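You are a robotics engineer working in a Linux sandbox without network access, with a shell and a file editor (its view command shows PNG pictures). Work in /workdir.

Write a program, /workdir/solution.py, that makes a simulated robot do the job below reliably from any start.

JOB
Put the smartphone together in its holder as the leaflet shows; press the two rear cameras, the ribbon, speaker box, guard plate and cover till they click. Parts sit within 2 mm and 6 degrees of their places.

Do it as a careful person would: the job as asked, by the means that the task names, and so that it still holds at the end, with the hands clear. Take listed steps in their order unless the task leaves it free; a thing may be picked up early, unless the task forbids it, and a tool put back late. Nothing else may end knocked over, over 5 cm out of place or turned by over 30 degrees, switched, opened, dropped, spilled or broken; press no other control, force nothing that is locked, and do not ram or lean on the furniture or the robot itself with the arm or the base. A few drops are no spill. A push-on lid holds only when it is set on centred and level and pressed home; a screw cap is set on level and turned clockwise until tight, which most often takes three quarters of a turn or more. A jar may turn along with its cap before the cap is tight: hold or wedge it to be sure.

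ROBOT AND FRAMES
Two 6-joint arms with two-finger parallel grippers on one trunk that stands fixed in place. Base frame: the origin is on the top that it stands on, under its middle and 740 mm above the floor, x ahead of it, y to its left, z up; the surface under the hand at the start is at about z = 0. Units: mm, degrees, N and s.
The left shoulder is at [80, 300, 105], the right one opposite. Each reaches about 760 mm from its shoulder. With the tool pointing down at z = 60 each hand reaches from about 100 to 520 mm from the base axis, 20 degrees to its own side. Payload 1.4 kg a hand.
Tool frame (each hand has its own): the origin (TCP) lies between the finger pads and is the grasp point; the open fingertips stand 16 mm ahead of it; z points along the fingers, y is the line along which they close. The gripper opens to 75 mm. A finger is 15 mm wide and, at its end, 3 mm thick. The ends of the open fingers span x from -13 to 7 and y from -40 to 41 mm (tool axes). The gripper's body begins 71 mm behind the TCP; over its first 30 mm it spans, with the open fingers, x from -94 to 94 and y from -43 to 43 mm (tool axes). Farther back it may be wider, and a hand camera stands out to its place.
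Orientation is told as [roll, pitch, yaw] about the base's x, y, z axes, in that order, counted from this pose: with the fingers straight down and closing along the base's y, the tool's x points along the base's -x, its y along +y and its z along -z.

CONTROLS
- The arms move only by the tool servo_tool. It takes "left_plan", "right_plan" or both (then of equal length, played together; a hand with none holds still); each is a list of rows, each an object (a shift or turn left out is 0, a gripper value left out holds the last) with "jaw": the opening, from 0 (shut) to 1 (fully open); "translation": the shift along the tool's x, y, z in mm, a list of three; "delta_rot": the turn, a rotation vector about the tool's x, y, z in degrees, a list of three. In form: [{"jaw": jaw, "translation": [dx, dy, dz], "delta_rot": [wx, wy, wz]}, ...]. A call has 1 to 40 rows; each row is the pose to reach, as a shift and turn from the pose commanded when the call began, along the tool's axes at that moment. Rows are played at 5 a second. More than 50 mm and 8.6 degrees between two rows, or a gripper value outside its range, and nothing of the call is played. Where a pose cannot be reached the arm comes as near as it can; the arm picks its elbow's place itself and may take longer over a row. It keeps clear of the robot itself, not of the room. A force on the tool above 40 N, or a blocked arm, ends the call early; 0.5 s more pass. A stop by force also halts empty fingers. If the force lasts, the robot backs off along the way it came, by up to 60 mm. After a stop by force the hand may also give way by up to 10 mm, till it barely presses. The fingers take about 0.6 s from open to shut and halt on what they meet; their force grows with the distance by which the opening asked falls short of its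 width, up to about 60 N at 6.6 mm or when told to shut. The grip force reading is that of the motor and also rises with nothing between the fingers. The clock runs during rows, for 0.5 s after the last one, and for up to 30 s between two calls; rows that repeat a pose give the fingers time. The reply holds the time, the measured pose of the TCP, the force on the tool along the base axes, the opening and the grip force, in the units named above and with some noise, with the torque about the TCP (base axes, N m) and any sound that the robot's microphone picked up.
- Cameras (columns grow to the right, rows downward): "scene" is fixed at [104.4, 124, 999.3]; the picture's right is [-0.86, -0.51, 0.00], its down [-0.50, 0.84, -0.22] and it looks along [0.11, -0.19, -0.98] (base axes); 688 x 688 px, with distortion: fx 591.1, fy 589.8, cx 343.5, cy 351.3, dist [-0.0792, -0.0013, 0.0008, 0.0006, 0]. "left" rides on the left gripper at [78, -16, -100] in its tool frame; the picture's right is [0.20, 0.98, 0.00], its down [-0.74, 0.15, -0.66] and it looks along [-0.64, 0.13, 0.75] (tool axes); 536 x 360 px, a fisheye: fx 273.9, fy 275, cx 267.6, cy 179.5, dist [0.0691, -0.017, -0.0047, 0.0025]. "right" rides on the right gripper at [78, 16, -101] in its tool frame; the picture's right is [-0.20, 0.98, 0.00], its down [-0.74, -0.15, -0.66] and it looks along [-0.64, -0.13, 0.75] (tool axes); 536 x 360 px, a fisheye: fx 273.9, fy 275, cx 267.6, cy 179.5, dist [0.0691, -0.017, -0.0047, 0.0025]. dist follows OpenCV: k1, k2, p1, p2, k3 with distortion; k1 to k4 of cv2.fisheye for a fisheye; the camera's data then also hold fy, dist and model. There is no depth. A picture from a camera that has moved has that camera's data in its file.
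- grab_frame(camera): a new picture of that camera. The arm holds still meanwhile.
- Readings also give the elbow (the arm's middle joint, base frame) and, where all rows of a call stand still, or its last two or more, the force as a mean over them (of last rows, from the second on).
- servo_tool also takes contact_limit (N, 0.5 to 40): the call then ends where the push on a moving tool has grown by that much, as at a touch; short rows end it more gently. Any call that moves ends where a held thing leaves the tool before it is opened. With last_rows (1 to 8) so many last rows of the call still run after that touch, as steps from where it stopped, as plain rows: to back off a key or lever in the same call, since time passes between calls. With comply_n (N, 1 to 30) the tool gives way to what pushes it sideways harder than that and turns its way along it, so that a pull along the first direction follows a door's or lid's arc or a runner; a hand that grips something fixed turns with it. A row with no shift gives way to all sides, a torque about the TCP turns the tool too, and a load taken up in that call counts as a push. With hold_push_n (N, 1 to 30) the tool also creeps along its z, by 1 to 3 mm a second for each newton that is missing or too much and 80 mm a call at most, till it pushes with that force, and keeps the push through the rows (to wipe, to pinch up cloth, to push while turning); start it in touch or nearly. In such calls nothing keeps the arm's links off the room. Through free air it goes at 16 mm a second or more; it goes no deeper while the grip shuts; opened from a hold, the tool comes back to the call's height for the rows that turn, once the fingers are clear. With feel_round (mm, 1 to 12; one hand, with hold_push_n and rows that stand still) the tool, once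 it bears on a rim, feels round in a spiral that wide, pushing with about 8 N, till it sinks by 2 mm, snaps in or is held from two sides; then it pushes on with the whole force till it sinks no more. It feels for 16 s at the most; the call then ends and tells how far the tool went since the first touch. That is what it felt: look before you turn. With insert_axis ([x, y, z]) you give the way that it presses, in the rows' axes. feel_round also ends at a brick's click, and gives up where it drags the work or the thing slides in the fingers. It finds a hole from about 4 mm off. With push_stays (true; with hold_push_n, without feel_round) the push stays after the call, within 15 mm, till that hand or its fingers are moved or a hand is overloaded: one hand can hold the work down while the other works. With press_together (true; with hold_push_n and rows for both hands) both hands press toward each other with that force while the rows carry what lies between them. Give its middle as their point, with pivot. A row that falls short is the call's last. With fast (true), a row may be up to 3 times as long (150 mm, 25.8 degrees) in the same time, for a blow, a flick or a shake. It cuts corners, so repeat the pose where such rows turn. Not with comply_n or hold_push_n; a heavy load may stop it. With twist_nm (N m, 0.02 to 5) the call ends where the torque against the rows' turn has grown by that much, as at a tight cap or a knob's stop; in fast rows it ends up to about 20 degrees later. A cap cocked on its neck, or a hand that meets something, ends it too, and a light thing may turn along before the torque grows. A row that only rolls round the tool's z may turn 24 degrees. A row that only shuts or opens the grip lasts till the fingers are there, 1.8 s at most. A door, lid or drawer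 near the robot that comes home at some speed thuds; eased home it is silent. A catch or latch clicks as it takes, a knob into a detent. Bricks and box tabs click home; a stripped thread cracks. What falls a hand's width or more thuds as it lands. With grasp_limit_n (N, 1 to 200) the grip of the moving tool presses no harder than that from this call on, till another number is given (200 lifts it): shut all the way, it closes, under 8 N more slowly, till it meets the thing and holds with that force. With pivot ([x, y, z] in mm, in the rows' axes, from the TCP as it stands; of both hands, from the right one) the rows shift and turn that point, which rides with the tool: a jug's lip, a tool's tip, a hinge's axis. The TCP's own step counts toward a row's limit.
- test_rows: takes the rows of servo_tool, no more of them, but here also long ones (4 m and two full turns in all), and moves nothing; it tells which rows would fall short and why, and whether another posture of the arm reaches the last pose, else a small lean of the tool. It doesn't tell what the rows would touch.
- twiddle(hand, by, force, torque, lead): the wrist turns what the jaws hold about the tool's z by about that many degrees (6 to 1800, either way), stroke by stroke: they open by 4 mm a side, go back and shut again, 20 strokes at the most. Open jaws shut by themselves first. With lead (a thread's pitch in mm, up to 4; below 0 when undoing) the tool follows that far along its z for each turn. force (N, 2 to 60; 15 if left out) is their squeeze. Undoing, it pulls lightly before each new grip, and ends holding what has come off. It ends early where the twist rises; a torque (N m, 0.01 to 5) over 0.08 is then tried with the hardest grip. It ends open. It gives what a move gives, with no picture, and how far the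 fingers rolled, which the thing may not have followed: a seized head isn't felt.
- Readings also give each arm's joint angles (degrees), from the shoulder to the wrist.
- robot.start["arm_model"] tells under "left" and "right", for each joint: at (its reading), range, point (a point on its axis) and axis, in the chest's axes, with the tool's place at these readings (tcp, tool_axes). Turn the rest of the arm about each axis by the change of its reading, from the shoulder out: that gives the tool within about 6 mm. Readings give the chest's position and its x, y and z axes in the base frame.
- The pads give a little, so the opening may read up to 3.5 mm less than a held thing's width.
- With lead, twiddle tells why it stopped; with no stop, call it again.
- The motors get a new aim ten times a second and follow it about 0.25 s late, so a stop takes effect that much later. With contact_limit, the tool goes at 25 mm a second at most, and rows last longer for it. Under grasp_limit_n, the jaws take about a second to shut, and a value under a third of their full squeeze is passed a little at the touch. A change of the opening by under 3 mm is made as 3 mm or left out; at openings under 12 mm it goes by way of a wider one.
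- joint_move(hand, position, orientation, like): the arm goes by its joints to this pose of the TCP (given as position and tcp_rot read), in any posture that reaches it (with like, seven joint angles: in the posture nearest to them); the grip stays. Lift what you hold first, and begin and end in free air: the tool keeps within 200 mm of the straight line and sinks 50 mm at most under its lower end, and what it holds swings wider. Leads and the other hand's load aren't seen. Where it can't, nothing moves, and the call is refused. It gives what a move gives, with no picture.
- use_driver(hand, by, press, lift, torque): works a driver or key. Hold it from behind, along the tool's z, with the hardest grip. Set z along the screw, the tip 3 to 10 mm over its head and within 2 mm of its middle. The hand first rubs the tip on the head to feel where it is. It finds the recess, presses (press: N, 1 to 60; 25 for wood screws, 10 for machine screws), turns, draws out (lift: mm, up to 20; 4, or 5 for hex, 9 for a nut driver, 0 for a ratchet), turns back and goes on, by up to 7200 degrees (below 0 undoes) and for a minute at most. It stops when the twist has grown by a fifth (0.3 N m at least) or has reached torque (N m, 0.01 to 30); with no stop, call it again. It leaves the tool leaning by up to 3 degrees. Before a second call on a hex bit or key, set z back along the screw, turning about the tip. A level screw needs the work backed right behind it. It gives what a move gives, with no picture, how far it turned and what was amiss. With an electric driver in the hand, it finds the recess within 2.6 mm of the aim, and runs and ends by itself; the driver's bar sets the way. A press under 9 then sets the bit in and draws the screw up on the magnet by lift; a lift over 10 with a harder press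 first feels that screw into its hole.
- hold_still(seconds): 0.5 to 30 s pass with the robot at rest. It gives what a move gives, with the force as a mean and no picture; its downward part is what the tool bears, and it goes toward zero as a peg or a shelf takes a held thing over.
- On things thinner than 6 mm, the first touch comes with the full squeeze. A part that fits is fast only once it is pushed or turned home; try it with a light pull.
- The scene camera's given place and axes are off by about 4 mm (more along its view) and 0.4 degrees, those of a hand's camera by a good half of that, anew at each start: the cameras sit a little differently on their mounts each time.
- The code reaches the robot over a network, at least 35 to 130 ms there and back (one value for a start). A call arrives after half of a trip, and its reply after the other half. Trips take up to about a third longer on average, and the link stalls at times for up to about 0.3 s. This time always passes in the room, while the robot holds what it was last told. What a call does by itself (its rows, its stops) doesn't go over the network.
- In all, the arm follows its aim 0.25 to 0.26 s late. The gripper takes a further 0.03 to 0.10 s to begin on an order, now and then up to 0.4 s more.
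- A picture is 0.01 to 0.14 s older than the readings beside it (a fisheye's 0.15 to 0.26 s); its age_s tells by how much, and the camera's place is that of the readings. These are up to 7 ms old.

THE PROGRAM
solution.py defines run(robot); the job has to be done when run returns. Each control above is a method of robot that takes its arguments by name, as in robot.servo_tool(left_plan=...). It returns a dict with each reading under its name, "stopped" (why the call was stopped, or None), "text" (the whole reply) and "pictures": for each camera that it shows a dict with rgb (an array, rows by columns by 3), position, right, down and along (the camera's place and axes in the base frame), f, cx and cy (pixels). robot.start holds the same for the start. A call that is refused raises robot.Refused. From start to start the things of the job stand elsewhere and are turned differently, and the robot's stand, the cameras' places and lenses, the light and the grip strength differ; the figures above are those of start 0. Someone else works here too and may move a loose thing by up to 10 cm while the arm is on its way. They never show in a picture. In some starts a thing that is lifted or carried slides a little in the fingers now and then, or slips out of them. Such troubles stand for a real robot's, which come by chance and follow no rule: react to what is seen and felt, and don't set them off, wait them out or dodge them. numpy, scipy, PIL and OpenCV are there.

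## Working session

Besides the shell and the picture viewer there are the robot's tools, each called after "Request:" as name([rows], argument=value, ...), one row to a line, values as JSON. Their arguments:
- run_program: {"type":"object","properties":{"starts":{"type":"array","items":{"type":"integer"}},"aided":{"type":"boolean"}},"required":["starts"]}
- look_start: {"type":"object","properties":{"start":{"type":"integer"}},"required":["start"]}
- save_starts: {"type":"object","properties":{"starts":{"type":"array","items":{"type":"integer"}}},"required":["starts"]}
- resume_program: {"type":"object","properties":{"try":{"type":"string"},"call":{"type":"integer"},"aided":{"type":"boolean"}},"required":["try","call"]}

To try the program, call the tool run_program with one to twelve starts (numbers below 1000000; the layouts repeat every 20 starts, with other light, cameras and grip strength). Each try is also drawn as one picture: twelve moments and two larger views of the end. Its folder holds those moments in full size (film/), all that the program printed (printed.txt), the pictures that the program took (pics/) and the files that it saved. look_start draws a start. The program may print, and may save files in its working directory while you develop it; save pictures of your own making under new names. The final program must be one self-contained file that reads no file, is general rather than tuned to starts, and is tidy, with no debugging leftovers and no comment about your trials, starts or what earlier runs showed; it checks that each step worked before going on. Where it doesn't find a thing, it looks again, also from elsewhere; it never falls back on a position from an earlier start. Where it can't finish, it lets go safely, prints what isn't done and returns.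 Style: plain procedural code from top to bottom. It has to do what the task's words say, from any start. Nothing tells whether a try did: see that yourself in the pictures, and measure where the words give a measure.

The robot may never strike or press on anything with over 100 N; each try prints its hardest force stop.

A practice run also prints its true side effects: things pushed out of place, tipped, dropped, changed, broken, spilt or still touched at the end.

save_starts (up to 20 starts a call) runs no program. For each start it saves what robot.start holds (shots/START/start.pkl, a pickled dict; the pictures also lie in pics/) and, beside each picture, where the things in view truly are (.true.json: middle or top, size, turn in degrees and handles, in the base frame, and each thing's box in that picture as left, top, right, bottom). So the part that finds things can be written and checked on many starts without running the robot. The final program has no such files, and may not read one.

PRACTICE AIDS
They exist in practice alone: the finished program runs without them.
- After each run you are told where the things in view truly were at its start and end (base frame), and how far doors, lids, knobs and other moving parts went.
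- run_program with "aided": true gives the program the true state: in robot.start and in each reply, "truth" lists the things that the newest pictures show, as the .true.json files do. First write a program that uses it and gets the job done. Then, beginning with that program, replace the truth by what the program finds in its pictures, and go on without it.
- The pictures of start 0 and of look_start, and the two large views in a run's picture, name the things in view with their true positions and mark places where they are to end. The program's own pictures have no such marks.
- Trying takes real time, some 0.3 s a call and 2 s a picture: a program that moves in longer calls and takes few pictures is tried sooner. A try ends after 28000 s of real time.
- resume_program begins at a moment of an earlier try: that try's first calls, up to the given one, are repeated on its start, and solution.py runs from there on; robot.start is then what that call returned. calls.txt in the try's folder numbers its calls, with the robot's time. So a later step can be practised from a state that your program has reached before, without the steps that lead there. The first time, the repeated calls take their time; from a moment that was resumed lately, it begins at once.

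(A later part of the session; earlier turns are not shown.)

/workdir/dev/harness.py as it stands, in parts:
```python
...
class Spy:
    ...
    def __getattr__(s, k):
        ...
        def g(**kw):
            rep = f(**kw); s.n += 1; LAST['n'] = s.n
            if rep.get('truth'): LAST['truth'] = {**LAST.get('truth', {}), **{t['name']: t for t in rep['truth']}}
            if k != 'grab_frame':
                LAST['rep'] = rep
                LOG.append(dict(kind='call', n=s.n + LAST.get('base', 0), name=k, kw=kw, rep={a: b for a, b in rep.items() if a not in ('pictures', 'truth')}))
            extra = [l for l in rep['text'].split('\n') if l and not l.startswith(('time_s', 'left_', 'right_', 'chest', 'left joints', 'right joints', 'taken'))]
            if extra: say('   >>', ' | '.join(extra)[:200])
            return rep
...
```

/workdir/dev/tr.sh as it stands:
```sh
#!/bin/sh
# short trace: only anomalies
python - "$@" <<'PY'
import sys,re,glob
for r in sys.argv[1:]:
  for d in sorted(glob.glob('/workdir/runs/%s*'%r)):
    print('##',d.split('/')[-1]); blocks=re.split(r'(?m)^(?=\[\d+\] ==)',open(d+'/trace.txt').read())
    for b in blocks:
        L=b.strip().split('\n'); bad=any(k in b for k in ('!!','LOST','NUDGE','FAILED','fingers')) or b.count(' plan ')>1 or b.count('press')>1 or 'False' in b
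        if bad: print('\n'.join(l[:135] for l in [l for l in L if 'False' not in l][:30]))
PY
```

```bash
cd /workdir && ls runs | tail -10 && for s in 400 401 409; do dev/tr.sh 034_start$s | grep -v onrest | cut -c1-170 | grep -E "##|==|DROPPED|spot |FAILED|truth|NO PLAN|!!|NUDGE|plan" | head -90; done
```

```text
033_start317
033_start318
034_start400
034_start401
034_start409
034_start411
034_start413
034_start415
034_start416
034_start419
## 034_start400
[24] == coin motor
[24]   plan right (90, 0, 0) frame 
[37]   DROPPED at [ 335.4 -122.3   64.3] 9 12
[37]   !! place Gone('coin motor')
[55] spot coin motor [ 333. -197.] ('large rest', array([-80.05,  66.1 ,   3.85,   0.79,  -0.14,   0.87]), array([ 383.71, -231.96,    
[55]   plan right (180, 0, 0) frame touch
[57]   !! confirm Gone('coin motor')
[65] spot coin motor [ 387. -234.    0.] ('large rest', array([-79.92,  65.99,   3.8 ,  -1.18,   0.66,   1.26]), array([ 383.6 , -232.0
[65]   plan right (180, 0, 0) frame touch
[69]   !! confirm Gone('coin motor')
[77] spot coin motor [ 385. -232.    0.] ('large rest', array([-79.97,  65.78,   4.18,  -1.32,   0.73,   1.59]), array([ 383.39, -232.0
[77]   plan right (90, 0, 0) frame touch
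[100] == selfie camera
[100]   plan left (0, 0, 0) frame 
[119]   DROPPED at [305.6  81.8  64.6] 4 8
[119]   !! place Gone('selfie camera')
[129] spot selfie camera [288. 177.   9.] ('small rest', array([  0.61, -14.42,  11.49,   2.35,  -0.22,   0.8 ]), array([287.98, 177.87
[129]   plan left (90, 0, 0) frame 
[160] == ear speaker
[160]   plan left (0, 0, 0) frame 
[173]   DROPPED at [296.6  45.   64.2] 8 11
[173]   !! place Gone('ear speaker')
[181] spot ear speaker [297.  47.   0.] ('holder', array([-48.36,  20.7 ,  10.1 ,  -3.07,   7.53, -88.42]), array([ 311.9 ,    1.63,   
[181]   NO PLAN
[181] FAILED ear speaker
[181]    truth {'name': 'ear speaker', 'centre': [304.0, 181.0, 6.0], 'size': [8.0, 14.0, 3.0], 'yaw': -91.0, 'tilt': 0, 'foot_top_z': 
[183] == socket board
[183]   plan right (90, 0, 0) frame 
[198]   DROPPED at [292.1 -95.5  65.1] 7 9
[198]   !! place Gone('socket board')
[208] spot socket board [ 303. -272.   12.] ('large rest', array([-99.63, -11.16,   0.62,   0.32,  -0.4 ,  -0.48]), array([ 305.96, -21
[208]   plan right (180, 0, 0) frame touch
[245] == motherboard
[245]   plan left (90, 0, 0) frame 
[258]   DROPPED at [356.6 119.3  66.2] 4 10
[258]   !! place Gone('motherboard')
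[268] spot motherboard [377. 215.   9.] ('small rest', array([-42.23,  73.04,  11.67,   0.2 ,  -0.74,   0.34]), array([378.33, 216.21, 
[268]   plan left (90, 0, 0) frame 
[291] == small camera
[291]   plan left (90, 0, 0) frame 
[308]   DROPPED at [291.8  43.8  65.6] 5 9
[308]   !! place Gone('small camera')
[318] spot small camera [220. 144.   8.] ('small rest', array([ 34.34, -80.6 ,  11.85,   3.11,  -0.07,   1.33]), array([217.23, 141.09,
[318]   plan left (0, 0, 0) frame 
[363] == large camera
[363]   plan left (0, 0, 0) frame 
[378]   DROPPED at [271.2 173.   66.3] 3 11
[378]   !! place Gone('large camera')
[388] spot large camera [225. 222.   9.] ('small rest', array([-40.06, -79.87,  10.77,  -0.54,  -0.17,   0.85]), array([224.41, 222.57,
[388]   plan left (90, 0, 0) frame 
[434] == pouch battery
[434]   plan right (90, 0, 0) frame 
[447]   DROPPED at [311.6 -73.6  63.1] 9 12
[447]   !! place Gone('pouch battery')
[465] spot pouch battery [ 309. -149.] ('holder', array([142.69,  74.68,   0.07,   0.38,   1.75,  -0.19]), array([ 360.27, -192.79,    
[465]   plan right (180, 0, 0) frame touch
[494] == link ribbon
[494]   plan right (180, -42, 0) frame 
[505]   DROPPED at [ 298.1 -188.    65.6] 7 15
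[505]   !! place Gone('link ribbon')
[513] spot link ribbon [ 299. -231.    0.] ('large rest', array([-12.52, -47.9 ,   5.91,   4.44,  -0.78,   0.7 ]), array([ 271.5 , -302
[513]   plan right (180, -42, 0) frame touch
[557]   NUDGE
[588]   NUDGE
[666] == guard plate
[666]   plan left (90, 0, 0) frame 
[683]   DROPPED at [326.6  53.   68.4] 4 8
[683]   !! place Gone('guard plate')
[693] spot guard plate [368. 133.  10.] ('small rest', array([38.41, 70.34, 12.37, -0.13,  0.02, -0.08]), array([370.51, 133.27,  11.97
[693]   plan left (0, 0, 0) frame 
[728] == speaker box
[728]   plan right (90, 0, 0) frame 
[743]   DROPPED at [ 331.8 -258.2   63.9] 4 11
[743]   !! place Gone('speaker box')
[753] spot speaker box [ 306. -352.   12.] ('large rest', array([ 38.6 , -13.02,  11.37,   0.07,  -0.63,   0.01]), array([ 307.68, -352
[753]   plan right (180, 0, 0) frame 
[798] == finger reader
[798]   plan left (90, 0, 0) guard plate 
[815]   DROPPED at [293.   31.3  67.3] 4 7
[815]   !! place Gone('finger reader')
[825] spot finger reader [284. 120.   9.] ('small rest', array([ 55.21, -14.86,  11.91,   0.61,  -0.07,   0.83]), array([284.19, 121.74
[825]   plan left (0, 0, 0) guard plate 
## 034_start401
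[24] == coin motor
[24]   plan right (90, 0, 0) frame 
[39]   DROPPED at [ 336.2 -117.6   64.4] 9 12
[39]   !! place Gone('coin motor')
[57] spot coin motor [ 335. -192.] ('large rest', array([-82.39,  68.27,   4.52,   0.54, -41.82,  -0.2 ]), array([ 374.7 , -208.94,    
[57]   plan right (180, 0, 0) frame touch
[72]   !! pick Gone('coin motor')
[80] spot coin motor [ 371. -202.    0.] ('large rest', array([-83.36,  67.4 ,   5.91,   2.16, -41.85,   0.66]), array([ 373.76, -208.0
[80]   plan right (180, 0, -12) frame touch
[84]   !! confirm Gone('coin motor')
[92] spot coin motor [ 371. -202.    0.] ('large rest', array([-83.17,  67.54,   5.56,   2.01, -41.34,   0.51]), array([ 373.92, -208.2
[92]   plan right (180, 0, 0) frame touch
[107]   !! pick Gone('coin motor')
[291] == selfie camera
[291]   plan left (0, 0, 0) frame 
[310]   DROPPED at [313.1  92.4  65.2] 5 9
[310]   !! place Gone('selfie camera')
[320] spot selfie camera [296. 215.  18.] ('small rest', array([  0.66, -15.64,  11.56,   4.14,   0.16,   1.83]), array([301.9 , 208.17
[320]   plan left (90, 0, 0) frame 
[347] == ear speaker
[347]   plan left (0, 0, 0) frame 
[366]   DROPPED at [301.3  58.6  65.3] 8 11
[366]   !! place Gone('ear speaker')
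[374] spot ear speaker [301.  62.   0.] ('holder', array([-48.2 ,  20.77,  10.12,  -3.84,   8.5 , -88.02]), array([ 316.8 ,   16.81,   
[374]   NO PLAN
[374] FAILED ear speaker
[374]    truth {'name': 'ear speaker', 'centre': [321.0, 175.0, 6.0], 'size': [8.0, 14.0, 3.0], 'yaw': -89.0, 'tilt': 0, 'foot_top_z': 
[376] == socket board
[376]   plan right (90, 0, 0) frame 
[391]   DROPPED at [ 308.3 -156.8   65.6] 4 8
[391]   !! place Gone('socket board')
[401] spot socket board [ 294. -255.   12.] ('large rest', array([-41.95, -15.55,  11.52,   0.2 ,   0.72,  -0.63]), array([ 294.05, -25
[401]   plan right (180, 0, 0) frame 
[430] == motherboard
[430]   plan left (90, 0, 0) frame 
[447]   DROPPED at [361.2 122.1  68.7] 5 11
[447]   !! place Gone('motherboard')
[457] spot motherboard [384. 252.  15.] ('small rest', array([-42.05,  70.13,  11.59,   0.68,   0.53,   0.94]), array([389.19, 246.77, 
[457]   plan left (90, 0, 0) frame 
[498] == small camera
[498]   plan left (90, 0, 0) frame 
[511]   DROPPED at [276.7 130.3  65.2] 3 9
[511]   !! place Gone('small camera')
[521] spot small camera [233. 181.  17.] ('small rest', array([ 35.03, -79.54,  10.76,   1.18,  -2.75,   0.97]), array([236.16, 178.49,
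[521]   plan left (0, 0, 0) frame 
[561] == large camera
[561]   plan left (0, 0, 0) frame 
[578]   DROPPED at [322.  127.5  69.3] 7 12
[578]   !! place Gone('large camera')
[588] spot large camera [233. 253.  21.] ('small rest', array([ -6.  , -29.87,   4.49,  -3.82,   1.84,  22.11]), array([287.88, 215.18,
[588]   plan left (0, 0, -12) frame touch
[627] == pouch battery
[627]   plan right (90, 0, 0) frame 
[640]   DROPPED at [ 359.  -156.8   71. ] 4 10
[640]   !! place Gone('pouch battery')
[648]   !! observe Gone('large rest')
[660] spot pouch battery [ 356. -232.] ('large rest', array([-32.55,  71.97,  11.72,   0.42,  -0.14,  -0.03]), array([ 382.03, -258.38,
[660]   plan right (180, 0, 0) frame 
[693] == link ribbon
[693]   plan right (180, -42, 0) frame 
[712]   DROPPED at [ 265.2 -232.3   66.8] 3 14
[712]   !! place Gone('link ribbon')
[720] spot link ribbon [ 268. -277.    0.] ('large rest', array([  1.79, -95.23,   4.03,   1.94,  -0.11,   0.17]), array([ 217.78, -304
[720]   NO PLAN
[720] FAILED link ribbon
[720]    truth {'name': 'link ribbon', 'centre': [214.0, -300.0, 5.0], 'size': [90.0, 11.0, 3.0], 'yaw': -88.0, 'tilt': 180, 'foot_top_
[722] == guard plate
[722]   plan left (90, 0, 0) frame 
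[739]   DROPPED at [370.2 132.9  65.6] 3 9
[739]   !! place Gone('guard plate')
[747] spot guard plate [367. 133.   0.] ('small rest', array([37.98, 66.57, 12.24, -0.32,  0.26, -0.01]), array([381.12, 172.63,  10.77
[747]   plan left (0, 0, 0) frame 
[780] == speaker box
[780]   plan right (180, 0, 0) frame 
[801]   DROPPED at [ 322.  -161.    68.9] 8 12
[801]   !! place Gone('speaker box')
[811] spot speaker box [ 301. -335.   12.] ('large rest', array([-9.49,  8.18,  4.47, -0.21,  0.03, -0.19]), array([ 320.1 , -286.03,  
[811]   plan right (90, 0, 0) frame touch
[856] == finger reader
[856]   plan left (90, 0, 0) guard plate 
[877]   DROPPED at [308.9  72.   70.5] 4 8
[877]   !! place Gone('finger reader')
[887] spot finger reader [297. 160.  17.] ('small rest', array([ 54.24, -15.71,  12.01,   2.48,   0.39,  -0.12]), array([300.08, 156.64
[887]   plan left (0, 0, 0) guard plate 
## 034_start409
[24] == coin motor
[24]   plan right (180, 0, 0) frame 
[37]   DROPPED at [ 373.7 -192.6   64.7] 6 12
[37]   !! place Gone('coin motor')
[55] spot coin motor [ 374. -268.] ('large rest', array([23.48, 73.7 ,  4.18,  0.68, -0.34, -0.85]), array([ 397.33, -316.31,    4.18, 
[55]   plan right (90, 0, 0) frame touch
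[82] == selfie camera
[82]   plan left (0, 0, 0) frame 
[103]   DROPPED at [304.2  67.1  63.9] 5 8
[103]   !! place Gone('selfie camera')
[113] spot selfie camera [291. 191.  12.] ('small rest', array([ -0.65, -16.38,  11.47,   1.44,  -2.66,  -1.05]), array([289.29, 192.9 
[113]   plan left (90, 0, 0) frame 
[136] == ear speaker
[136]   plan left (0, 0, 0) frame 
[151]   DROPPED at [301.9  83.4  65.3] 7 11
[151]   !! place Gone('ear speaker')
[161] spot ear speaker [277. 244.  11.] ('small rest', array([-24.07, -11.56,   4.92,  -0.17,  -2.63,  -0.6 ]), array([288.15, 217.96, 
[161]   plan left (90, 0, 0) frame touch
[206] == socket board
[206]   plan right (90, 0, 0) frame 
[219]   DROPPED at [ 307.  -153.3   66. ] 4 8
[219]   !! place Gone('socket board')
[229] spot socket board [ 306. -254.   12.] ('large rest', array([-41.73, -15.12,  11.73,   0.24,  -0.11,  -0.02]), array([ 306.08, -25
[229]   plan right (180, 0, 0) frame 
[252] == motherboard
[252]   plan left (90, 0, 0) frame 
[267]   DROPPED at [305.8  22.5  64.1] 9 12
[267]   !! place Gone('motherboard')
[281]   !! confirm Gone('motherboard')
[358] FAILED motherboard
[358]    truth {'name': 'motherboard', 'centre': [358.0, 143.0, 5.0], 'size': [32.0, 61.0, 3.0], 'yaw': -85.0, 'tilt': 0, 'foot_top_z':
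[360] == small camera
[360]   plan left (90, 0, 0) frame 
[377]   DROPPED at [293.6  56.   67.6] 4 8
[377]   !! place Gone('small camera')
[387]   !! observe Gone('small rest')
[411] spot small camera [180 160] ('small rest', array([ 34.69, -79.8 ,  11.06,   1.98,   0.2 ,  -0.16]), array([235.87, 140.8 ,  11.32
[411]   plan left (0, 0, 0) frame 
[524] == large camera
[524]   plan left (90, 0, 0) frame 
[541]   DROPPED at [284.7 145.3  65.8] 6 12
[541]   !! place Gone('large camera')
[551] spot large camera [217. 214.  11.] ('small rest', array([-28.13, -66.28,   3.78,  -1.99,   1.04,  -4.21]), array([233.76, 207.12,
[551]   plan left (0, 0, 0) frame 
[593] == pouch battery
[593]   plan right (90, 0, 0) frame 
[606]   DROPPED at [ 350.8 -126.7   70. ] 5 10
[606]   !! place Gone('pouch battery')
[624] spot pouch battery [ 349. -201.] ('large rest', array([-32.01,  68.64,  11.87,   0.01,   1.17,  -0.01]), array([ 377.4 , -283.23,
[624]   plan right (180, 0, 0) frame 
[635]   !! observe Gone('holder')
[639] spot holder [298. -33.   0.] [290.34 -24.19   0.     0.     0.   -91.31]
[639]   plan right (180, 0, 0) frame 
[659] == link ribbon
[659]   plan right (180, -42, 0) frame 
[674]   DROPPED at [ 286.5 -185.5   65.6] 6 14
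[674]   !! place Gone('link ribbon')
[682] spot link ribbon [ 288. -229.    0.] ('large rest', array([ -5.35, -63.66,   5.91,   3.86,  -0.13,   0.4 ]), array([ 245.29, -310
[682]   plan right (180, -42, 0) frame touch
[715] == guard plate
[715]   plan left (90, 0, 0) frame 
[719]   !! observe Gone('small rest')
[738] spot small rest [380 240] [305.97 198.82  -1.77  -0.58  -1.08 103.93]
[738]   plan left (270, 0, 32) frame 
[740]   !! observe Gone('small rest')
[759] spot small rest [380 240] [305.67 198.82  -1.92  -0.93  -0.92 103.79]
[759]   plan left (270, 0, 32) frame 
[761]   !! observe Gone('small rest')
[780] spot small rest [380 240] [305.9  199.33  -1.9   -0.88  -0.66 103.78]
[780]   plan left (270, 0, 0) holder 
[784]   !! observe Gone('small rest')
[803] spot small rest [380 240] [306.11 199.19  -1.44  -0.85  -0.56 103.79]
[803]   plan left (180, 0, 0) holder 
[807]   !! confirm Gone('guard plate')
```

```bash
cd /workdir && cat > dev/bad.py <<'E'
import sys,re,glob
for r in sys.argv[1:]:
  for d in sorted(glob.glob('/workdir/runs/%s*'%r)):
    print('##',d.split('/')[-1]); blocks=re.split(r'(?m)^(?=\[\d+\] ==)',open(d+'/trace.txt').read())
    for b in blocks:
        L=b.strip().split('\n')
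        if b.count('!!')>1 or 'FAILED' in b or 'stopped' in b.lower() or b.count(' plan ')>2:
            out=[]
            for l in L:
                if 'False' in l or 'onrest' in l or 'LOST' in l or 'snap' in l: continue
                l=re.sub(r'\s+',' ',l.replace('array',''))
                l=re.sub(r"\{'name.*?'centre': (\[.*?\]).*?'yaw': (.*?), 'tilt': (.*?),.*",r'TRUE \1 \2 \3',l)
                out.append(l[:210])
            print('\n'.join(out[:34]))
E
python dev/bad.py 034_start411 034_start413 034_start416 034_start419
```

```text
## 034_start411
[24] == coin motor
[24] plan right (180, 0, 0) frame 
[25] >> head pan, tilt: [0.2, 46.9]
[27] >> head pan, tilt: [0.2, 46.9]
[29] >> head pan, tilt: [0.2, 46.9]
[31] >> head pan, tilt: [0.2, 46.9]
[33] >> head pan, tilt: [0.2, 46.9]
[34] brought [ 0.19 0.07 -0.46 0.13 0.03 -0.51] calls 6
[35] >> head pan, tilt: [0.2, 46.9]
[36] grasp gap 9.0 7.8 TRUE tilt 6 z [11.0, 15.0] yaw -17.0
[37] >> head pan, tilt: [0.2, 46.9]
[38] >> head pan, tilt: [0.2, 46.9]
[39] >> head pan, tilt: [0.2, 46.9]
[39] DROPPED at [315.8 -93.1 67.5] 10 12
[39] !! place Gone('coin motor')
[40] >> head pan, tilt: [0.2, 46.9]
[41] >> head pan, tilt: [0.2, 46.9]
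[42] >> head pan, tilt: [0.2, 46.9]
[44] >> head pan, tilt: [0.2, 46.9]
[46] >> head pan, tilt: [0.2, 46.9]
[48] >> head pan, tilt: [0.2, 46.9]
[50] >> head pan, tilt: [0.2, 46.9]
[52] >> head pan, tilt: [0.2, 46.9]
[54] >> head pan, tilt: [0.2, 46.9]
[56] >> head pan, tilt: [0.2, 46.9]
[58] >> head pan, tilt: [0.2, 46.9]
[60] >> head pan, tilt: [0.2, 46.9]
[62] >> head pan, tilt: [0.2, 46.9]
[64] >> head pan, tilt: [0.2, 46.9]
[66] >> head pan, tilt: [0.2, 46.9]
[68] >> head pan, tilt: [0.2, 46.9]
[70] >> head pan, tilt: [0.2, 46.9]
[72] >> head pan, tilt: [0.2, 46.9]
[74] >> head pan, tilt: [0.2, 46.9]
## 034_start413
[134] == ear speaker
[134] plan right (180, 0, 0) frame 
[146] brought [-0.27 0.83 0.49 -0.11 -0.18 0.82] calls 8
[148] grasp gap 13.4 8.2 TRUE tilt 4 z [12.0, 16.0] yaw 22.0
[151] DROPPED at [ 263.6 -189.3 65.9] 9 13
[151] !! place Gone('ear speaker')
[159] examined 0.59 0.26 [16.41 27.38 -0.6 8.4 2.89 91.81] TRUE tilt 0 z [4.0, 7.0] yaw 8.0
[159] spot ear speaker [ 264. -190. 0.] ('holder', ([-48.28, 20.61, 10.41, 8.4 , 2.88, 91.83]), ([ 264.16, -236.44, 10.41, 7.12, -3.55, 1.12])) TRUE [265.0, -106.0, 6.0] -82.0 0
[159] NO PLAN
[159] FAILED ear speaker
[159] truth TRUE [265.0, -106.0, 6.0] -82.0 0
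## 034_start416
[86] == selfie camera
[86] plan right (90, 0, 32) holder 
[88] sight small rest 12 0.08
[88] !! observe Gone('small rest')
[97] spot small rest [ 118. -400. 0.] [ 190.99 -291.98 0. 0. 0. -82.9 ]
[97] plan right (0, 0, 32) holder 
[99] sight small rest 12 0.04
[99] !! observe Gone('small rest')
[108] spot small rest [ 118. -395. 0.] [ 193.55 -291.47 0. 0. 0. -83.28]
[108] plan right (90, 0, 24) holder 
[110] sight small rest 12 0.10
[110] !! observe Gone('small rest')
[145] spot small rest [380 240] [342.85 230.91 -1.64 0.91 -1.46 -69.58]
[145] plan left (0, 0, 0) frame 
[157] brought [ 0.17 -0.57 -0.41 -0.13 -0.06 0.55] calls 8
[159] grasp gap 6.8 39.7 TRUE tilt 1 z [11.0, 15.0] yaw 24.0
[162] DROPPED at [333. 154.4 64.8] 3 9
[162] !! place Gone('selfie camera')
[170] examined 0.99 0.48 [-191.95 23.8 1.78 1.18 -1.35 22.92] TRUE tilt 0 z [11.0, 14.0] yaw 24.0
[170] spot selfie camera [333. 156. 0.] ('small rest', ([ -0.21, -15.21, 11.55, 0.5 , -1.51, -0.79]), ([332.06, 213.05, 13.07, 0.15, -3.83, -70.58])) TRUE [327.0, 222.0, 13.0] -66.0 0
[170] plan left (90, 0, 0) frame 
[178] brought [ 0.11 -0.19 0.16 -0.16 0.04 -0.26] calls 4
[180] grasp gap 7.5 9.8 TRUE tilt 0 z [11.0, 14.0] yaw 24.0
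[185] held 0.95 [-0. 0.02 0.09 0.89 0.05 -0.02] gap 7.5 TRUE tilt 1 z [23.0, 26.0] yaw 0.0
[189] brought [ 0.09 0.07 0.26 0.02 -0.33 0.73] calls 4
[189] held 0.89 [-0. 0.07 0.42 3.09 0.05 -0.02] gap 7.5 TRUE tilt 2 z [15.0, 19.0] yaw -1.0
[195] examined 0.81 0.51 [ 0.11 -0.08 -0.06 0.02 -0.09 -0.04] TRUE tilt 0 z [11.0, 14.0] yaw -1.0
[195] == ear speaker
[195] plan left (0, 0, 0) frame 
[207] brought [ 0.17 -0.67 0.44 -0.31 -0.32 0.33] calls 8
[209] grasp gap 13.2 15.0 TRUE tilt 4 z [12.0, 16.0] yaw 23.0
[212] DROPPED at [312.8 67. 67.1] 8 12
[212] !! place Gone('ear speaker')
[220] !! confirm Gone('ear speaker')
[226] examined 1.00 0.63 [-172.69 26.15 -4.42 1.26 0.96 10.38] TRUE tilt 0 z [4.0, 7.0] yaw 11.0
[226] spot ear speaker [320. 265. 8.] ('small rest', ([ 24.38, -31.08, 4.78, 0.76, -0.72, -13.66]), ([322.96, 188.55, 5.64, 1.19, -3.01, -83.02])) TRUE [323.0, 193.0, 6.0] -79.0 0
[226] plan left (90, 0, 0) frame touch
[232] touched [ 0.28 -0.73 -0.94 0.27 0.06 -0.01] calls 2
[234] grasp gap 7.0 36.2 TRUE tilt 21 z [6.0, 11.0] yaw 10.0
[239] held 0.63 [-0. 0.1 2.39 -2.4 -0.14 0.01] gap 7.0 TRUE tilt 21 z [24.0, 30.0] yaw 1.0
[247] brought [ 0.15 0.11 0.58 0.29 0.24 -0.02] calls 8
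[247] held 0.60 [-0.01 0.13 2.43 -1.69 -0.24 0.04] gap 7.0 TRUE tilt 22 z [17.0, 23.0] yaw -1.0
[253] examined 0.85 0.30 [-0.32 -0.33 0.02 -0.2 -0.25 0.81] TRUE tilt 0 z [11.0, 14.0] yaw 0.0
[733] == speaker box
[733] plan right (180, 0, 0) frame 
[743] brought [ 0.03 0.37 0.45 0.09 -0.15 0.68] calls 4
[745] grasp gap 42.0 12.9 TRUE tilt 1 z [11.0, 14.0] yaw 4.0
[748] DROPPED at [304.2 -86.8 70. ] 8 10
[748] !! place Gone('speaker box')
[773] sight large rest 12 0.59
[781] examined 0.50 0.53 [ 97.93 39.42 -10.71 0.18 0.62 9.26] TRUE tilt 180 z [4.0, 6.0] yaw 189.0
[781] spot speaker box [ 300 -200] ('large rest', ([-73.67, -7.43, 4.82, -0.07, 0.33, 5.08]), ([ 349.44, -232.29, 22.41, -6.36, -7.45, -80.12])) TRUE [343.0, -198.0, 5.0] 99.0 180
[781] plan right (90, 0, 0) frame touch
[787] touched [-0.28 -0.27 -1.77 -0.38 0.13 0.05] calls 2
[789] grasp gap 22.8 9.8 TRUE tilt 179 z [4.0, 7.0] yaw 189.0
[794] held 0.30 [ 0.02 0.09 1.08 -0.42 0. 0.06] gap 22.8 TRUE tilt 179 z [28.0, 31.0] yaw 180.0
[804] brought [ 0. 0.09 0.3 -0.07 0.18 0.26] calls 10
[804] held 0.27 [ 0.05 0.05 0.98 0.14 0.31 -0. ] gap 22.8 TRUE tilt 179 z [18.0, 21.0] yaw 180.0
[810] examined 0.25 0.57 [ 0.2 -0.67 1.69 0.83 0.62 0.86] TRUE tilt 180 z [14.0, 17.0] yaw 180.0
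[810] press
[816] touched [-0.4 -0.39 0.45 -0.22 -0.08 0.08] calls 2
[827] examined 0.31 0.52 [ 0.88 -0.97 2.07 0.5 1.89 -0.23] TRUE tilt 180 z [14.0, 17.0] yaw 180.0
[827] NUDGE
[833] touched [-0.09 -0.45 -0.63 -0.1 0.12 -0.03] calls 2
[841] examined 0.21 0.56 [-0.2 -0.38 2.09 0.11 -0.12 0.04] TRUE tilt 180 z [14.0, 17.0] yaw 180.0
[841] press
[847] touched [ 0.71 0.51 0.89 -0.03 0.16 0.13] calls 2
[858] examined 0.23 0.52 [ 0.36 -0.19 2.1 0.35 -0.06 -0.54] TRUE tilt 180 z [14.0, 17.0] yaw 180.0
[858] NUDGE
[864] touched [-0.93 0.8 0.81 0.06 -0.05 0.13] calls 2
[872] examined 0.20 0.56 [-0.1 -0.49 2.23 0.15 0.04 -0.57] TRUE tilt 180 z [14.0, 17.0] yaw 181.0
[872] press
[880] touched [ 0.13 -0.32 0.41 0.02 -0.25 0.41] calls 4
[891] examined 0.19 0.53 [ 0.44 -0.55 2.22 0.1 0.21 0.04] TRUE tilt 180 z [14.0, 17.0] yaw 181.0
[891] plan right (90, 0, 0) frame touch
[897] touched [-0.82 0.22 -0.81 -0.16 0.1 0.04] calls 2
[899] grasp gap 22.8 8.6 TRUE tilt 180 z [15.0, 17.0] yaw 180.0
## 034_start419
[240] == motherboard
[240] plan right (90, 0, 0) frame 
[254] brought [ 0.7 0.65 -0.98 0.24 -0.11 -0.56] calls 10
[256] grasp gap 30.8 14.9 TRUE tilt 1 z [11.0, 14.0] yaw 32.0
[259] DROPPED at [ 303.9 -146.3 67.4] 8 12
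[259] !! place Gone('motherboard')
[273] examined 0.97 0.49 [-186.01 -1.44 -9.73 0.08 -0.18 20.46] TRUE tilt 0 z [4.0, 7.0] yaw 21.0
[273] spot motherboard [304. -72.] ('small rest', ([ 71.73, 52.96, 4.66, -0.31, -0.46, -10.79]), ([279.49, -8.35, 3.2 , -2.57, 1.34, -67.48])) TRUE [288.0, -13.0, 5.0] -69.0 0
[273] NO PLAN
[273] FAILED motherboard
[273] truth TRUE [288.0, -13.0, 5.0] -69.0 0
[536] == link ribbon
[536] plan right (0, 42, 0) frame 
[542] brought [-0.01 0.02 0.35 -0.07 0.17 0.12] calls 2
[544] grasp gap 10.2 12.6 TRUE tilt 3 z [9.0, 12.0] yaw 10.0
[547] DROPPED at [ 266.2 -300. 69.5] 9 11
[547] !! place Gone('link ribbon')
[565] examined 0.81 0.53 [94.93 11.5 -4.74 0.03 6.87 2.68] TRUE tilt 7 z [4.0, 17.0] yaw 3.0
[565] spot link ribbon [ 266. -331.] ('holder', ([103.28, -8.27, 9.76, 0.07, 6.9 , 2.82]), ([ 269.14, -351.72, 9.76, 5.58, 5.24, -89.64])) TRUE [285.0, -343.0, 11.0] -87.0 7
[565] plan right (0, 42, -12) frame 
[589] !! bring Mishap('the hand did not come to its place')
[591] plan right (0, 42, 0) frame 
[615] !! bring Mishap('the hand did not come to its place')
[617] plan right (0, 42, 12) frame touch
[629] touched [ 1.57 -0.27 -3.71 -0.18 -0.12 0.15] calls 8
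[631] grasp gap 8.5 0.2 TRUE tilt 10 z [0.0, 19.0] yaw 5.0
[632] !! pick Gone('link ribbon')
[640] examined 0.74 0.53 [91.68 12.13 -6.06 -0.11 10.38 5.15] TRUE tilt 10 z [0.0, 19.0] yaw 5.0
[640] spot link ribbon [ 292. -331. 0.] ('holder', ([99.99, -7.77, 8.44, -0.07, 10.4 , 5.23]), ([ 269.78, -348.46, 8.44, 8.24, 7.99, -87.08])) TRUE [285.0, -340.0, 9.0] -85.0 10
[640] plan right (180, -42, 0) frame touch
[650] touched [ 0.87 0.34 -0.85 0.18 -0.32 0.13] calls 6
[652] grasp gap 10.2 13.6 TRUE tilt 10 z [0.0, 19.0] yaw 8.0
[657] held 0.77 [-0.09 1.62 0.93 0.03 -1.33 2.22] gap 10.2 TRUE tilt 2 z [26.0, 30.0] yaw 2.0
[665] brought [-0.18 -0.1 0.42 0.06 0.13 0.06] calls 8
[665] held 0.90 [-0.01 1.72 0.78 0. -1.71 2.23] gap 10.2 TRUE tilt 2 z [16.0, 20.0] yaw 0.0
[671] examined 0.97 0.46 [-0.21 0.27 1.18 -0.16 -0.32 0.16] TRUE tilt 0 z [15.0, 18.0] yaw 0.0
[671] press
[677] touched [-0.72 0.43 -0.33 -0.22 0.48 -0.21] calls 2
```

```bash
cd /workdir && sed -i "s/if 'False' in l or/if 'head pan' in l or 'False' in l or/" dev/bad.py && sed -i "s/'right joints', 'taken'/'right joints', 'taken', 'head pan'/" dev/harness.py && head -40 runs/034_start416/trace.txt | cut -c1-200 | sed 's/  */ /g'; python dev/bad.py 034_start411 034_start415
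```

```text
[9] spot small rest [ 113. -400. 0.] [ 191.09 -292.41 0. 0. 0. -83.03]
[14] spot holder [286. -18. 0.] [295.94 -31.87 0. 0. 0. -87.45]
[19] spot rear cover [280. -9. 0.] False
[21] spot rear cover [280. -55. 0.] False
[25] spot rear cover [ 61. 330. 0.] False
[29] spot rear cover [ 380 -160] [443.93 -63.51 0. 0. 0. -75.39]
[34] spot large rest [ 349. -257. 0.] [ 359.65 -270.68 0. 0. 0. -83.1 ]
[34] == coin motor
[34] plan right (180, 0, 0) frame 
[38] onrest 0.20 0.49 [-0.05 -0.65 0. ]
[46] brought [ 0.1 0.63 0.12 0.24 -0.26 -0.84] calls 8
[48] grasp gap 9.0 12.9 TRUE tilt 9 z [11.0, 16.0] yaw 4.0
[51] DROPPED at [ 362.7 -135.8 63.7] 8 12
[51] !! place Gone('coin motor')
[51] LOST coin motor
[55] sight small rest 12 0.00
[55] sight large rest 12 0.50
[55] spot coin motor [ 363. -137. 0.] False {'name': 'coin motor', 'centre': [412.0, -255.0, 17.0], 'size': [10.0, 10.0, 3.0], 'yaw': -84.0, 'tilt': 0, 'foot_top_z': [15.0, 18.0]}
[57] sight small rest 12 0.00
[61] examined 0.81 0.75 [161.26 88.34 3.82 0.5 -1.07 2.64] TRUE tilt 0 z [15.0, 18.0] yaw 6.0
[61] spot coin motor [ 435. -314. 12.] ('large rest', array([-10.65, 56.31, 15.99, 0.26, -0.24, -1.72]), array([ 414.27, -253.34, 15.99, 0.04, -0.39, -84.82])) {'name': 'coin motor', '
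[61] plan right (90, 0, 0) frame touch
[65] onrest 0.55 0.72 [-62.67 -13.66 -1.72]
[67] touched [-0.17 -0.32 -0.84 -0.14 0.07 0.05] calls 2
[69] grasp gap 8.8 31.2 TRUE tilt 0 z [15.0, 18.0] yaw 6.0
[74] held 0.79 [-0.11 0.05 -0. -2.38 -0.13 0. ] gap 8.8 TRUE tilt 1 z [24.0, 27.0] yaw 3.0
[80] brought [ 0.14 -0.06 0.31 0.1 -0.15 0.97] calls 6
[80] held 0.64 [-0.11 0.04 0.03 -1.96 -0.13 0. ] gap 8.8 TRUE tilt 2 z [16.0, 19.0] yaw 3.0
[86] examined 0.87 0.62 [ 0.03 0.25 0. -0.09 -0.01 0. ] TRUE tilt 0 z [11.0, 14.0] yaw 3.0
[86] == selfie camera
[86] plan right (90, 0, 32) holder 
[88] sight small rest 12 0.08
[88] !! observe Gone('small rest')
[88] LOST small rest
[92] spot small rest [ 191. -292. 0.] False
[97] spot small rest [ 118. -400. 0.] [ 190.99 -291.98 0. 0. 0. -82.9 ]
[97] plan right (0, 0, 32) holder 
[99] sight small rest 12 0.04
[99] !! observe Gone('small rest')
[99] LOST small rest
## 034_start411
[24] == coin motor
[24] plan right (180, 0, 0) frame 
[34] brought [ 0.19 0.07 -0.46 0.13 0.03 -0.51] calls 6
[36] grasp gap 9.0 7.8 TRUE tilt 6 z [11.0, 15.0] yaw -17.0
[39] DROPPED at [315.8 -93.1 67.5] 10 12
[39] !! place Gone('coin motor')
[111] sight large rest 12 0.00
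[117] sight small rest 12 0.59
[121] FAILED coin motor
[121] truth TRUE [377.0, -207.0, 2.0] -101.0 180
## 034_start415
[24] == coin motor
[24] plan right (180, 0, 0) frame 
[36] brought [0.11 0.16 0.37 0.24 0.01 1.3 ] calls 8
[38] grasp gap 9.0 18.8 TRUE tilt 6 z [12.0, 16.0] yaw -21.0
[41] DROPPED at [ 384.1 -277.2 65.9] 4 12
[41] !! place Gone('coin motor')
[79] sight large rest 12 0.00
[97] !! confirm Gone('coin motor')
[115] FAILED coin motor
[115] truth TRUE [389.0, -380.0, 9.0] -109.0 90
[764] == finger reader
[764] plan left (0, 0, 0) guard plate 
[774] brought [ 0.14 -0.87 0.04 -0.3 -0.35 -0.11] calls 4
[776] grasp gap 10.1 0.6 TRUE tilt 76 z [11.0, 24.0] yaw 6.0
[777] !! pick Gone('finger reader')
[785] examined 0.74 0.45 [-152.93 62.96 -7.05 33.63 1.33 5.46] TRUE tilt 41 z [4.0, 14.0] yaw 6.0
[785] spot finger reader [365. 161. 0.] ('small rest', ([ 55.22, -22.81, 9.26, 33.49, -0.61, -0.65]), ([356.47, 161.54, 8.08, 27.23, -25.58, -82.73])) TRUE [356.0, 163.0, 9.0] -84.0 41
[785] plan left (90, 0, 0) guard plate 
[797] brought [-0.38 0.05 -0.07 0.81 -0.15 -0.83] calls 8
[799] grasp gap 11.7 15.8 TRUE tilt 42 z [4.0, 16.0] yaw 3.0
[802] DROPPED at [294.6 9.6 64.3] 6 8
[802] !! place Gone('finger reader')
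[812] !! confirm Gone('finger reader')
[820] !! confirm Gone('finger reader')
[836] !! confirm Gone('finger reader')
[844] !! confirm Gone('finger reader')
[883] >> stops so far: 1, the hardest at 56 N | stopped in row 6 (left hand): the force on the tool passed its limit at 56 N (the readings are from after the stop); the commanded pose is now the measured one
[883] !! play Mishap('stopped in row 6 (left hand): the force on the tool passed its limit at 56 N (the readings are from after the stop); the commanded pose is now the measured one')
[884] >> stops so far: 1, the hardest at 56 N
[885] >> stops so far: 1, the hardest at 56 N
[886] >> stops so far: 1, the hardest at 56 N
[888] >> stops so far: 1, the hardest at 56 N
[890] >> stops so far: 1, the hardest at 56 N
[892] >> stops so far: 1, the hardest at 56 N
[893] !! confirm Gone('finger reader')
[894] >> stops so far: 1, the hardest at 56 N
[896] >> stops so far: 1, the hardest at 56 N
[898] >> stops so far: 1, the hardest at 56 N
[900] >> stops so far: 1, the hardest at 56 N
[901] !! confirm Gone('finger reader')
[902] >> stops so far: 1, the hardest at 56 N
[904] >> stops so far: 1, the hardest at 56 N
[906] >> stops so far: 1, the hardest at 56 N
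[908] >> stops so far: 1, the hardest at 56 N
```

```bash
cd /workdir && cat dev/full.py dev/rv.py | head -120; grep -v "stops so far: . *, the hardest at 56 N$" runs/034_start415/trace.txt | awk '/\[87[0-9]\]/,0' | cut -c1-150 | grep -v "N$" | head -60
```

```text
"""python dev/full.py RUN:n[:before] ... -> whole pictures with the model's outlines"""
import sys; sys.path.insert(0,'/workdir/dev')
from rv import *
ims=[]
for arg in sys.argv[1:]:
    run,n,*w=arg.split(':'); V=views(run); l=V[min(V,key=lambda k:abs(k-int(n)))]; a=state(l,*w); v=vw(l,a); st=nearest(a)
    c=render(v,scene(a,v,st)); e=(abs(np.diff(c,axis=0,append=c[-1:])).sum(2)+abs(np.diff(c,axis=1,append=c[:,-1:])).sum(2))>12
    im=v['image'].copy(); im[e]=im[e]*0.55+np.array([0,255,0])*0.45; im=np.clip(im,0,255).astype(np.uint8); cv2.putText(im,'%s %d'%(run[-3:],l['n']),(3,14),0,0.5,(255,255,0),1); ims.append(im)
    if st in a['things'] or True: print(arg,st,[(k,show(v_[1])) for k,v_ in a['things'].items() if k==l['tag']]) if 0 else None
save(tile(ims,2))
"""view helper: python dev/rv.py RUN part n1,n2,... [half] -> zooms on the part (after state), plain and overlaid"""
import sys; sys.path.insert(0,'/workdir/dev')
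from lib import *
def views(run): return {l['n']:l for l in pickle.load(open(glob.glob(f'/workdir/runs/{run}*/log.pkl')[0],'rb')) if l['kind']=='view'}
def state(l,when='after'):
    things,sees=l[when]; return dict(side=l['side'],things=dict(things),sees=dict(sees),pose=l['pose'],mount=l['mount'],gap=l['gap'])
def vw(l,a): return view_of({**l['pic'],'rgb':cv2.imdecode(l['jpg'],1)} if 'jpg' in l else l['pic'],a['pose']@a['mount'],hand_bodies(a))
def scene(a,v,st): return [(SHAPES[n],inv(v['camera'])@where(a,n)) for n in SHAPES if lineage(a,n)[-1] in (st,a['side'])]+v['blockers']
def nearest(a): return min((s for s in a['sees'] if s!='rear cover'),key=lambda s:np.linalg.norm(a['sees'][s][:2,3]-a['pose'][:2,3]))
def zooms(V,name,ns,half=14,size=260,over=True,gain=1.5):
    ims=[]
    for n in ns:
        l=V[min(V,key=lambda k:abs(k-n))]; a=state(l); v=vw(l,a); st=lineage(a,name)[-1] if name!='tip' else None
        if st in (None,a['side']): st=nearest(a)
        P=apply(inv(v['camera']),where(a,name)[:3,3] if name!='tip' else apply(a['pose'],(0,0,TIP)))
        ims.append(gam(sample(v['image'],zoom_pixels(v,P,half,size)),gain).copy()); cv2.putText(ims[-1],str(l['n']),(3,14),0,0.5,(255,255,0),1)
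        if over: ims.append(overlay(v,scene(a,v,st),P,half,size,gain=gain))
    return ims
if __name__=='__main__':
    V=views(sys.argv[1]); ims=[]
    for arg in sys.argv[2:]:
        name,ns,half=(arg.split(':')+['14'])[:3]; name=([n for n in SHAPES if name in n]+['tip'])[0]
        ims+=zooms(V,name,[int(n) for n in ns.split(',')],float(half))
    save(tile(ims,6 if len(ims)>4 else 4))
[870] spot finger reader [ 300 -320] False {'name': 'finger reader', 'centre': [353.0, 126.0, 1.0], 'size': [13.0, 13.0, 3.0], 'yaw': -25.0, 'tilt': 1
[872] spot finger reader [ 180 -320] False {'name': 'finger reader', 'centre': [353.0, 126.0, 1.0], 'size': [13.0, 13.0, 3.0], 'yaw': -25.0, 'tilt': 1
[874] spot finger reader [ 420 -320] False {'name': 'finger reader', 'centre': [353.0, 126.0, 1.0], 'size': [13.0, 13.0, 3.0], 'yaw': -25.0, 'tilt': 1
[878] spot finger reader [300 400] False {'name': 'finger reader', 'centre': [353.0, 126.0, 1.0], 'size': [13.0, 13.0, 3.0], 'yaw': -25.0, 'tilt': 180
[880] spot finger reader [180 400] False {'name': 'finger reader', 'centre': [353.0, 126.0, 1.0], 'size': [13.0, 13.0, 3.0], 'yaw': -25.0, 'tilt': 180
[883]    >> stops so far: 1, the hardest at 56 N | stopped in row 6 (left hand): the force on the tool passed its limit at 56 N (the readings are from
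[883]   !! play Mishap('stopped in row 6 (left hand): the force on the tool passed its limit at 56 N (the readings are from after the stop); the comma
[887] spot finger reader [292.  10.   0.] False {'name': 'finger reader', 'centre': [353.0, 126.0, 1.0], 'size': [13.0, 13.0, 3.0], 'yaw': -25.0, 'til
[893]   !! confirm Gone('finger reader')
[893] spot finger reader [369. 159.  12.] False {'name': 'finger reader', 'centre': [353.0, 126.0, 1.0], 'size': [13.0, 13.0, 3.0], 'yaw': -25.0, 'til
[895] spot finger reader [367.  10.] False {'name': 'finger reader', 'centre': [353.0, 126.0, 1.0], 'size': [13.0, 13.0, 3.0], 'yaw': -25.0, 'tilt': 1
[901]   !! confirm Gone('finger reader')
[901] spot finger reader [292.  85.] False {'name': 'finger reader', 'centre': [353.0, 126.0, 1.0], 'size': [13.0, 13.0, 3.0], 'yaw': -25.0, 'tilt': 1
[903] spot finger reader [217.  10.] False {'name': 'finger reader', 'centre': [353.0, 126.0, 1.0], 'size': [13.0, 13.0, 3.0], 'yaw': -25.0, 'tilt': 1
[905] spot finger reader [292. -65.] False {'name': 'finger reader', 'centre': [353.0, 126.0, 1.0], 'size': [13.0, 13.0, 3.0], 'yaw': -25.0, 'tilt': 1
[907] spot finger reader [300  40] False {'name': 'finger reader', 'centre': [353.0, 126.0, 1.0], 'size': [13.0, 13.0, 3.0], 'yaw': -25.0, 'tilt': 180
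[909] spot finger reader [300 -80] False {'name': 'finger reader', 'centre': [353.0, 126.0, 1.0], 'size': [13.0, 13.0, 3.0], 'yaw': -25.0, 'tilt': 180
[911] spot finger reader [180  40] False {'name': 'finger reader', 'centre': [353.0, 126.0, 1.0], 'size': [13.0, 13.0, 3.0], 'yaw': -25.0, 'tilt': 180
[917]   !! confirm Gone('finger reader')
[917] spot finger reader [420  40] False {'name': 'finger reader', 'centre': [353.0, 126.0, 1.0], 'size': [13.0, 13.0, 3.0], 'yaw': -25.0, 'tilt': 180
[919] spot finger reader [180 -80] False {'name': 'finger reader', 'centre': [353.0, 126.0, 1.0], 'size': [13.0, 13.0, 3.0], 'yaw': -25.0, 'tilt': 180
[925]   !! confirm Gone('finger reader')
[925] spot finger reader [300 160] False {'name': 'finger reader', 'centre': [353.0, 126.0, 1.0], 'size': [13.0, 13.0, 3.0], 'yaw': -25.0, 'tilt': 180
[927] spot finger reader [420 -80] False {'name': 'finger reader', 'centre': [353.0, 126.0, 1.0], 'size': [13.0, 13.0, 3.0], 'yaw': -25.0, 'tilt': 180
[929] spot finger reader [180 160] False {'name': 'finger reader', 'centre': [353.0, 126.0, 1.0], 'size': [13.0, 13.0, 3.0], 'yaw': -25.0, 'tilt': 180
[931]    sight holder 12 0.40
[931] spot finger reader [420 160] False {'name': 'finger reader', 'centre': [353.0, 126.0, 1.0], 'size': [13.0, 13.0, 3.0], 'yaw': -25.0, 'tilt': 180
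[935] spot finger reader [ 300 -200] False {'name': 'finger reader', 'centre': [353.0, 126.0, 1.0], 'size': [13.0, 13.0, 3.0], 'yaw': -25.0, 'tilt': 1
[937] spot finger reader [ 180 -200] False {'name': 'finger reader', 'centre': [353.0, 126.0, 1.0], 'size': [13.0, 13.0, 3.0], 'yaw': -25.0, 'tilt': 1
[939] spot finger reader [ 420 -200] False {'name': 'finger reader', 'centre': [353.0, 126.0, 1.0], 'size': [13.0, 13.0, 3.0], 'yaw': -25.0, 'tilt': 1
[943] spot finger reader [300 280] False {'name': 'finger reader', 'centre': [353.0, 126.0, 1.0], 'size': [13.0, 13.0, 3.0], 'yaw': -25.0, 'tilt': 180
[945] spot finger reader [180 280] False {'name': 'finger reader', 'centre': [353.0, 126.0, 1.0], 'size': [13.0, 13.0, 3.0], 'yaw': -25.0, 'tilt': 180
[947] spot finger reader [420 280] False {'name': 'finger reader', 'centre': [353.0, 126.0, 1.0], 'size': [13.0, 13.0, 3.0], 'yaw': -25.0, 'tilt': 180
[951] spot finger reader [ 300 -320] False {'name': 'finger reader', 'centre': [353.0, 126.0, 1.0], 'size': [13.0, 13.0, 3.0], 'yaw': -25.0, 'tilt': 1
[953] spot finger reader [ 180 -320] False {'name': 'finger reader', 'centre': [353.0, 126.0, 1.0], 'size': [13.0, 13.0, 3.0], 'yaw': -25.0, 'tilt': 1
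[955] spot finger reader [ 420 -320] False {'name': 'finger reader', 'centre': [353.0, 126.0, 1.0], 'size': [13.0, 13.0, 3.0], 'yaw': -25.0, 'tilt': 1
[959] spot finger reader [300 400] False {'name': 'finger reader', 'centre': [353.0, 126.0, 1.0], 'size': [13.0, 13.0, 3.0], 'yaw': -25.0, 'tilt': 180
[961] spot finger reader [180 400] False {'name': 'finger reader', 'centre': [353.0, 126.0, 1.0], 'size': [13.0, 13.0, 3.0], 'yaw': -25.0, 'tilt': 180
[964]    >> stops so far: 2, the hardest at 56 N | stopped in row 6 (left hand): the force on the tool passed its limit at 40 N (the readings are from
[964]   !! play Mishap('stopped in row 6 (left hand): the force on the tool passed its limit at 40 N (the readings are from after the stop); the comma
[968] spot finger reader [292.  10.   0.] False {'name': 'finger reader', 'centre': [353.0, 126.0, 1.0], 'size': [13.0, 13.0, 3.0], 'yaw': -25.0, 'til
[974]   !! confirm Gone('finger reader')
[974] spot finger reader [370. 158.  11.] False {'name': 'finger reader', 'centre': [353.0, 126.0, 1.0], 'size': [13.0, 13.0, 3.0], 'yaw': -25.0, 'til
[976] spot finger reader [367.  10.] False {'name': 'finger reader', 'centre': [353.0, 126.0, 1.0], 'size': [13.0, 13.0, 3.0], 'yaw': -25.0, 'tilt': 1
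[982]   !! confirm Gone('finger reader')
[982] spot finger reader [292.  85.] False {'name': 'finger reader', 'centre': [353.0, 126.0, 1.0], 'size': [13.0, 13.0, 3.0], 'yaw': -25.0, 'tilt': 1
[984] spot finger reader [217.  10.] False {'name': 'finger reader', 'centre': [353.0, 126.0, 1.0], 'size': [13.0, 13.0, 3.0], 'yaw': -25.0, 'tilt': 1
[986] spot finger reader [292. -65.] False {'name': 'finger reader', 'centre': [353.0, 126.0, 1.0], 'size': [13.0, 13.0, 3.0], 'yaw': -25.0, 'tilt': 1
[988] spot finger reader [300  40] False {'name': 'finger reader', 'centre': [353.0, 126.0, 1.0], 'size': [13.0, 13.0, 3.0], 'yaw': -25.0, 'tilt': 180
[990] spot finger reader [300 -80] False {'name': 'finger reader', 'centre': [353.0, 126.0, 1.0], 'size': [13.0, 13.0, 3.0], 'yaw': -25.0, 'tilt': 180
[992] spot finger reader [180  40] False {'name': 'finger reader', 'centre': [353.0, 126.0, 1.0], 'size': [13.0, 13.0, 3.0], 'yaw': -25.0, 'tilt': 180
[998]   !! confirm Gone('finger reader')
[998] spot finger reader [420  40] False {'name': 'finger reader', 'centre': [353.0, 126.0, 1.0], 'size': [13.0, 13.0, 3.0], 'yaw': -25.0, 'tilt': 180
[1000] spot finger reader [180 -80] False {'name': 'finger reader', 'centre': [353.0, 126.0, 1.0], 'size': [13.0, 13.0, 3.0], 'yaw': -25.0, 'tilt': 18
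[1006]   !! confirm Gone('finger reader')
[1006] spot finger reader [300 160] False {'name': 'finger reader', 'centre': [353.0, 126.0, 1.0], 'size': [13.0, 13.0, 3.0], 'yaw': -25.0, 'tilt': 18
[1008] spot finger reader [420 -80] False {'name': 'finger reader', 'centre': [353.0, 126.0, 1.0], 'size': [13.0, 13.0, 3.0], 'yaw': -25.0, 'tilt': 18
[1010] spot finger reader [180 160] False {'name': 'finger reader', 'centre': [353.0, 126.0, 1.0], 'size': [13.0, 13.0, 3.0], 'yaw': -25.0, 'tilt': 18
[1012] spot finger reader [420 160] False {'name': 'finger reader', 'centre': [353.0, 126.0, 1.0], 'size': [13.0, 13.0, 3.0], 'yaw': -25.0, 'tilt': 18
[1016] spot finger reader [ 300 -200] False {'name': 'finger reader', 'centre': [353.0, 126.0, 1.0], 'size': [13.0, 13.0, 3.0], 'yaw': -25.0, 'tilt': 
```

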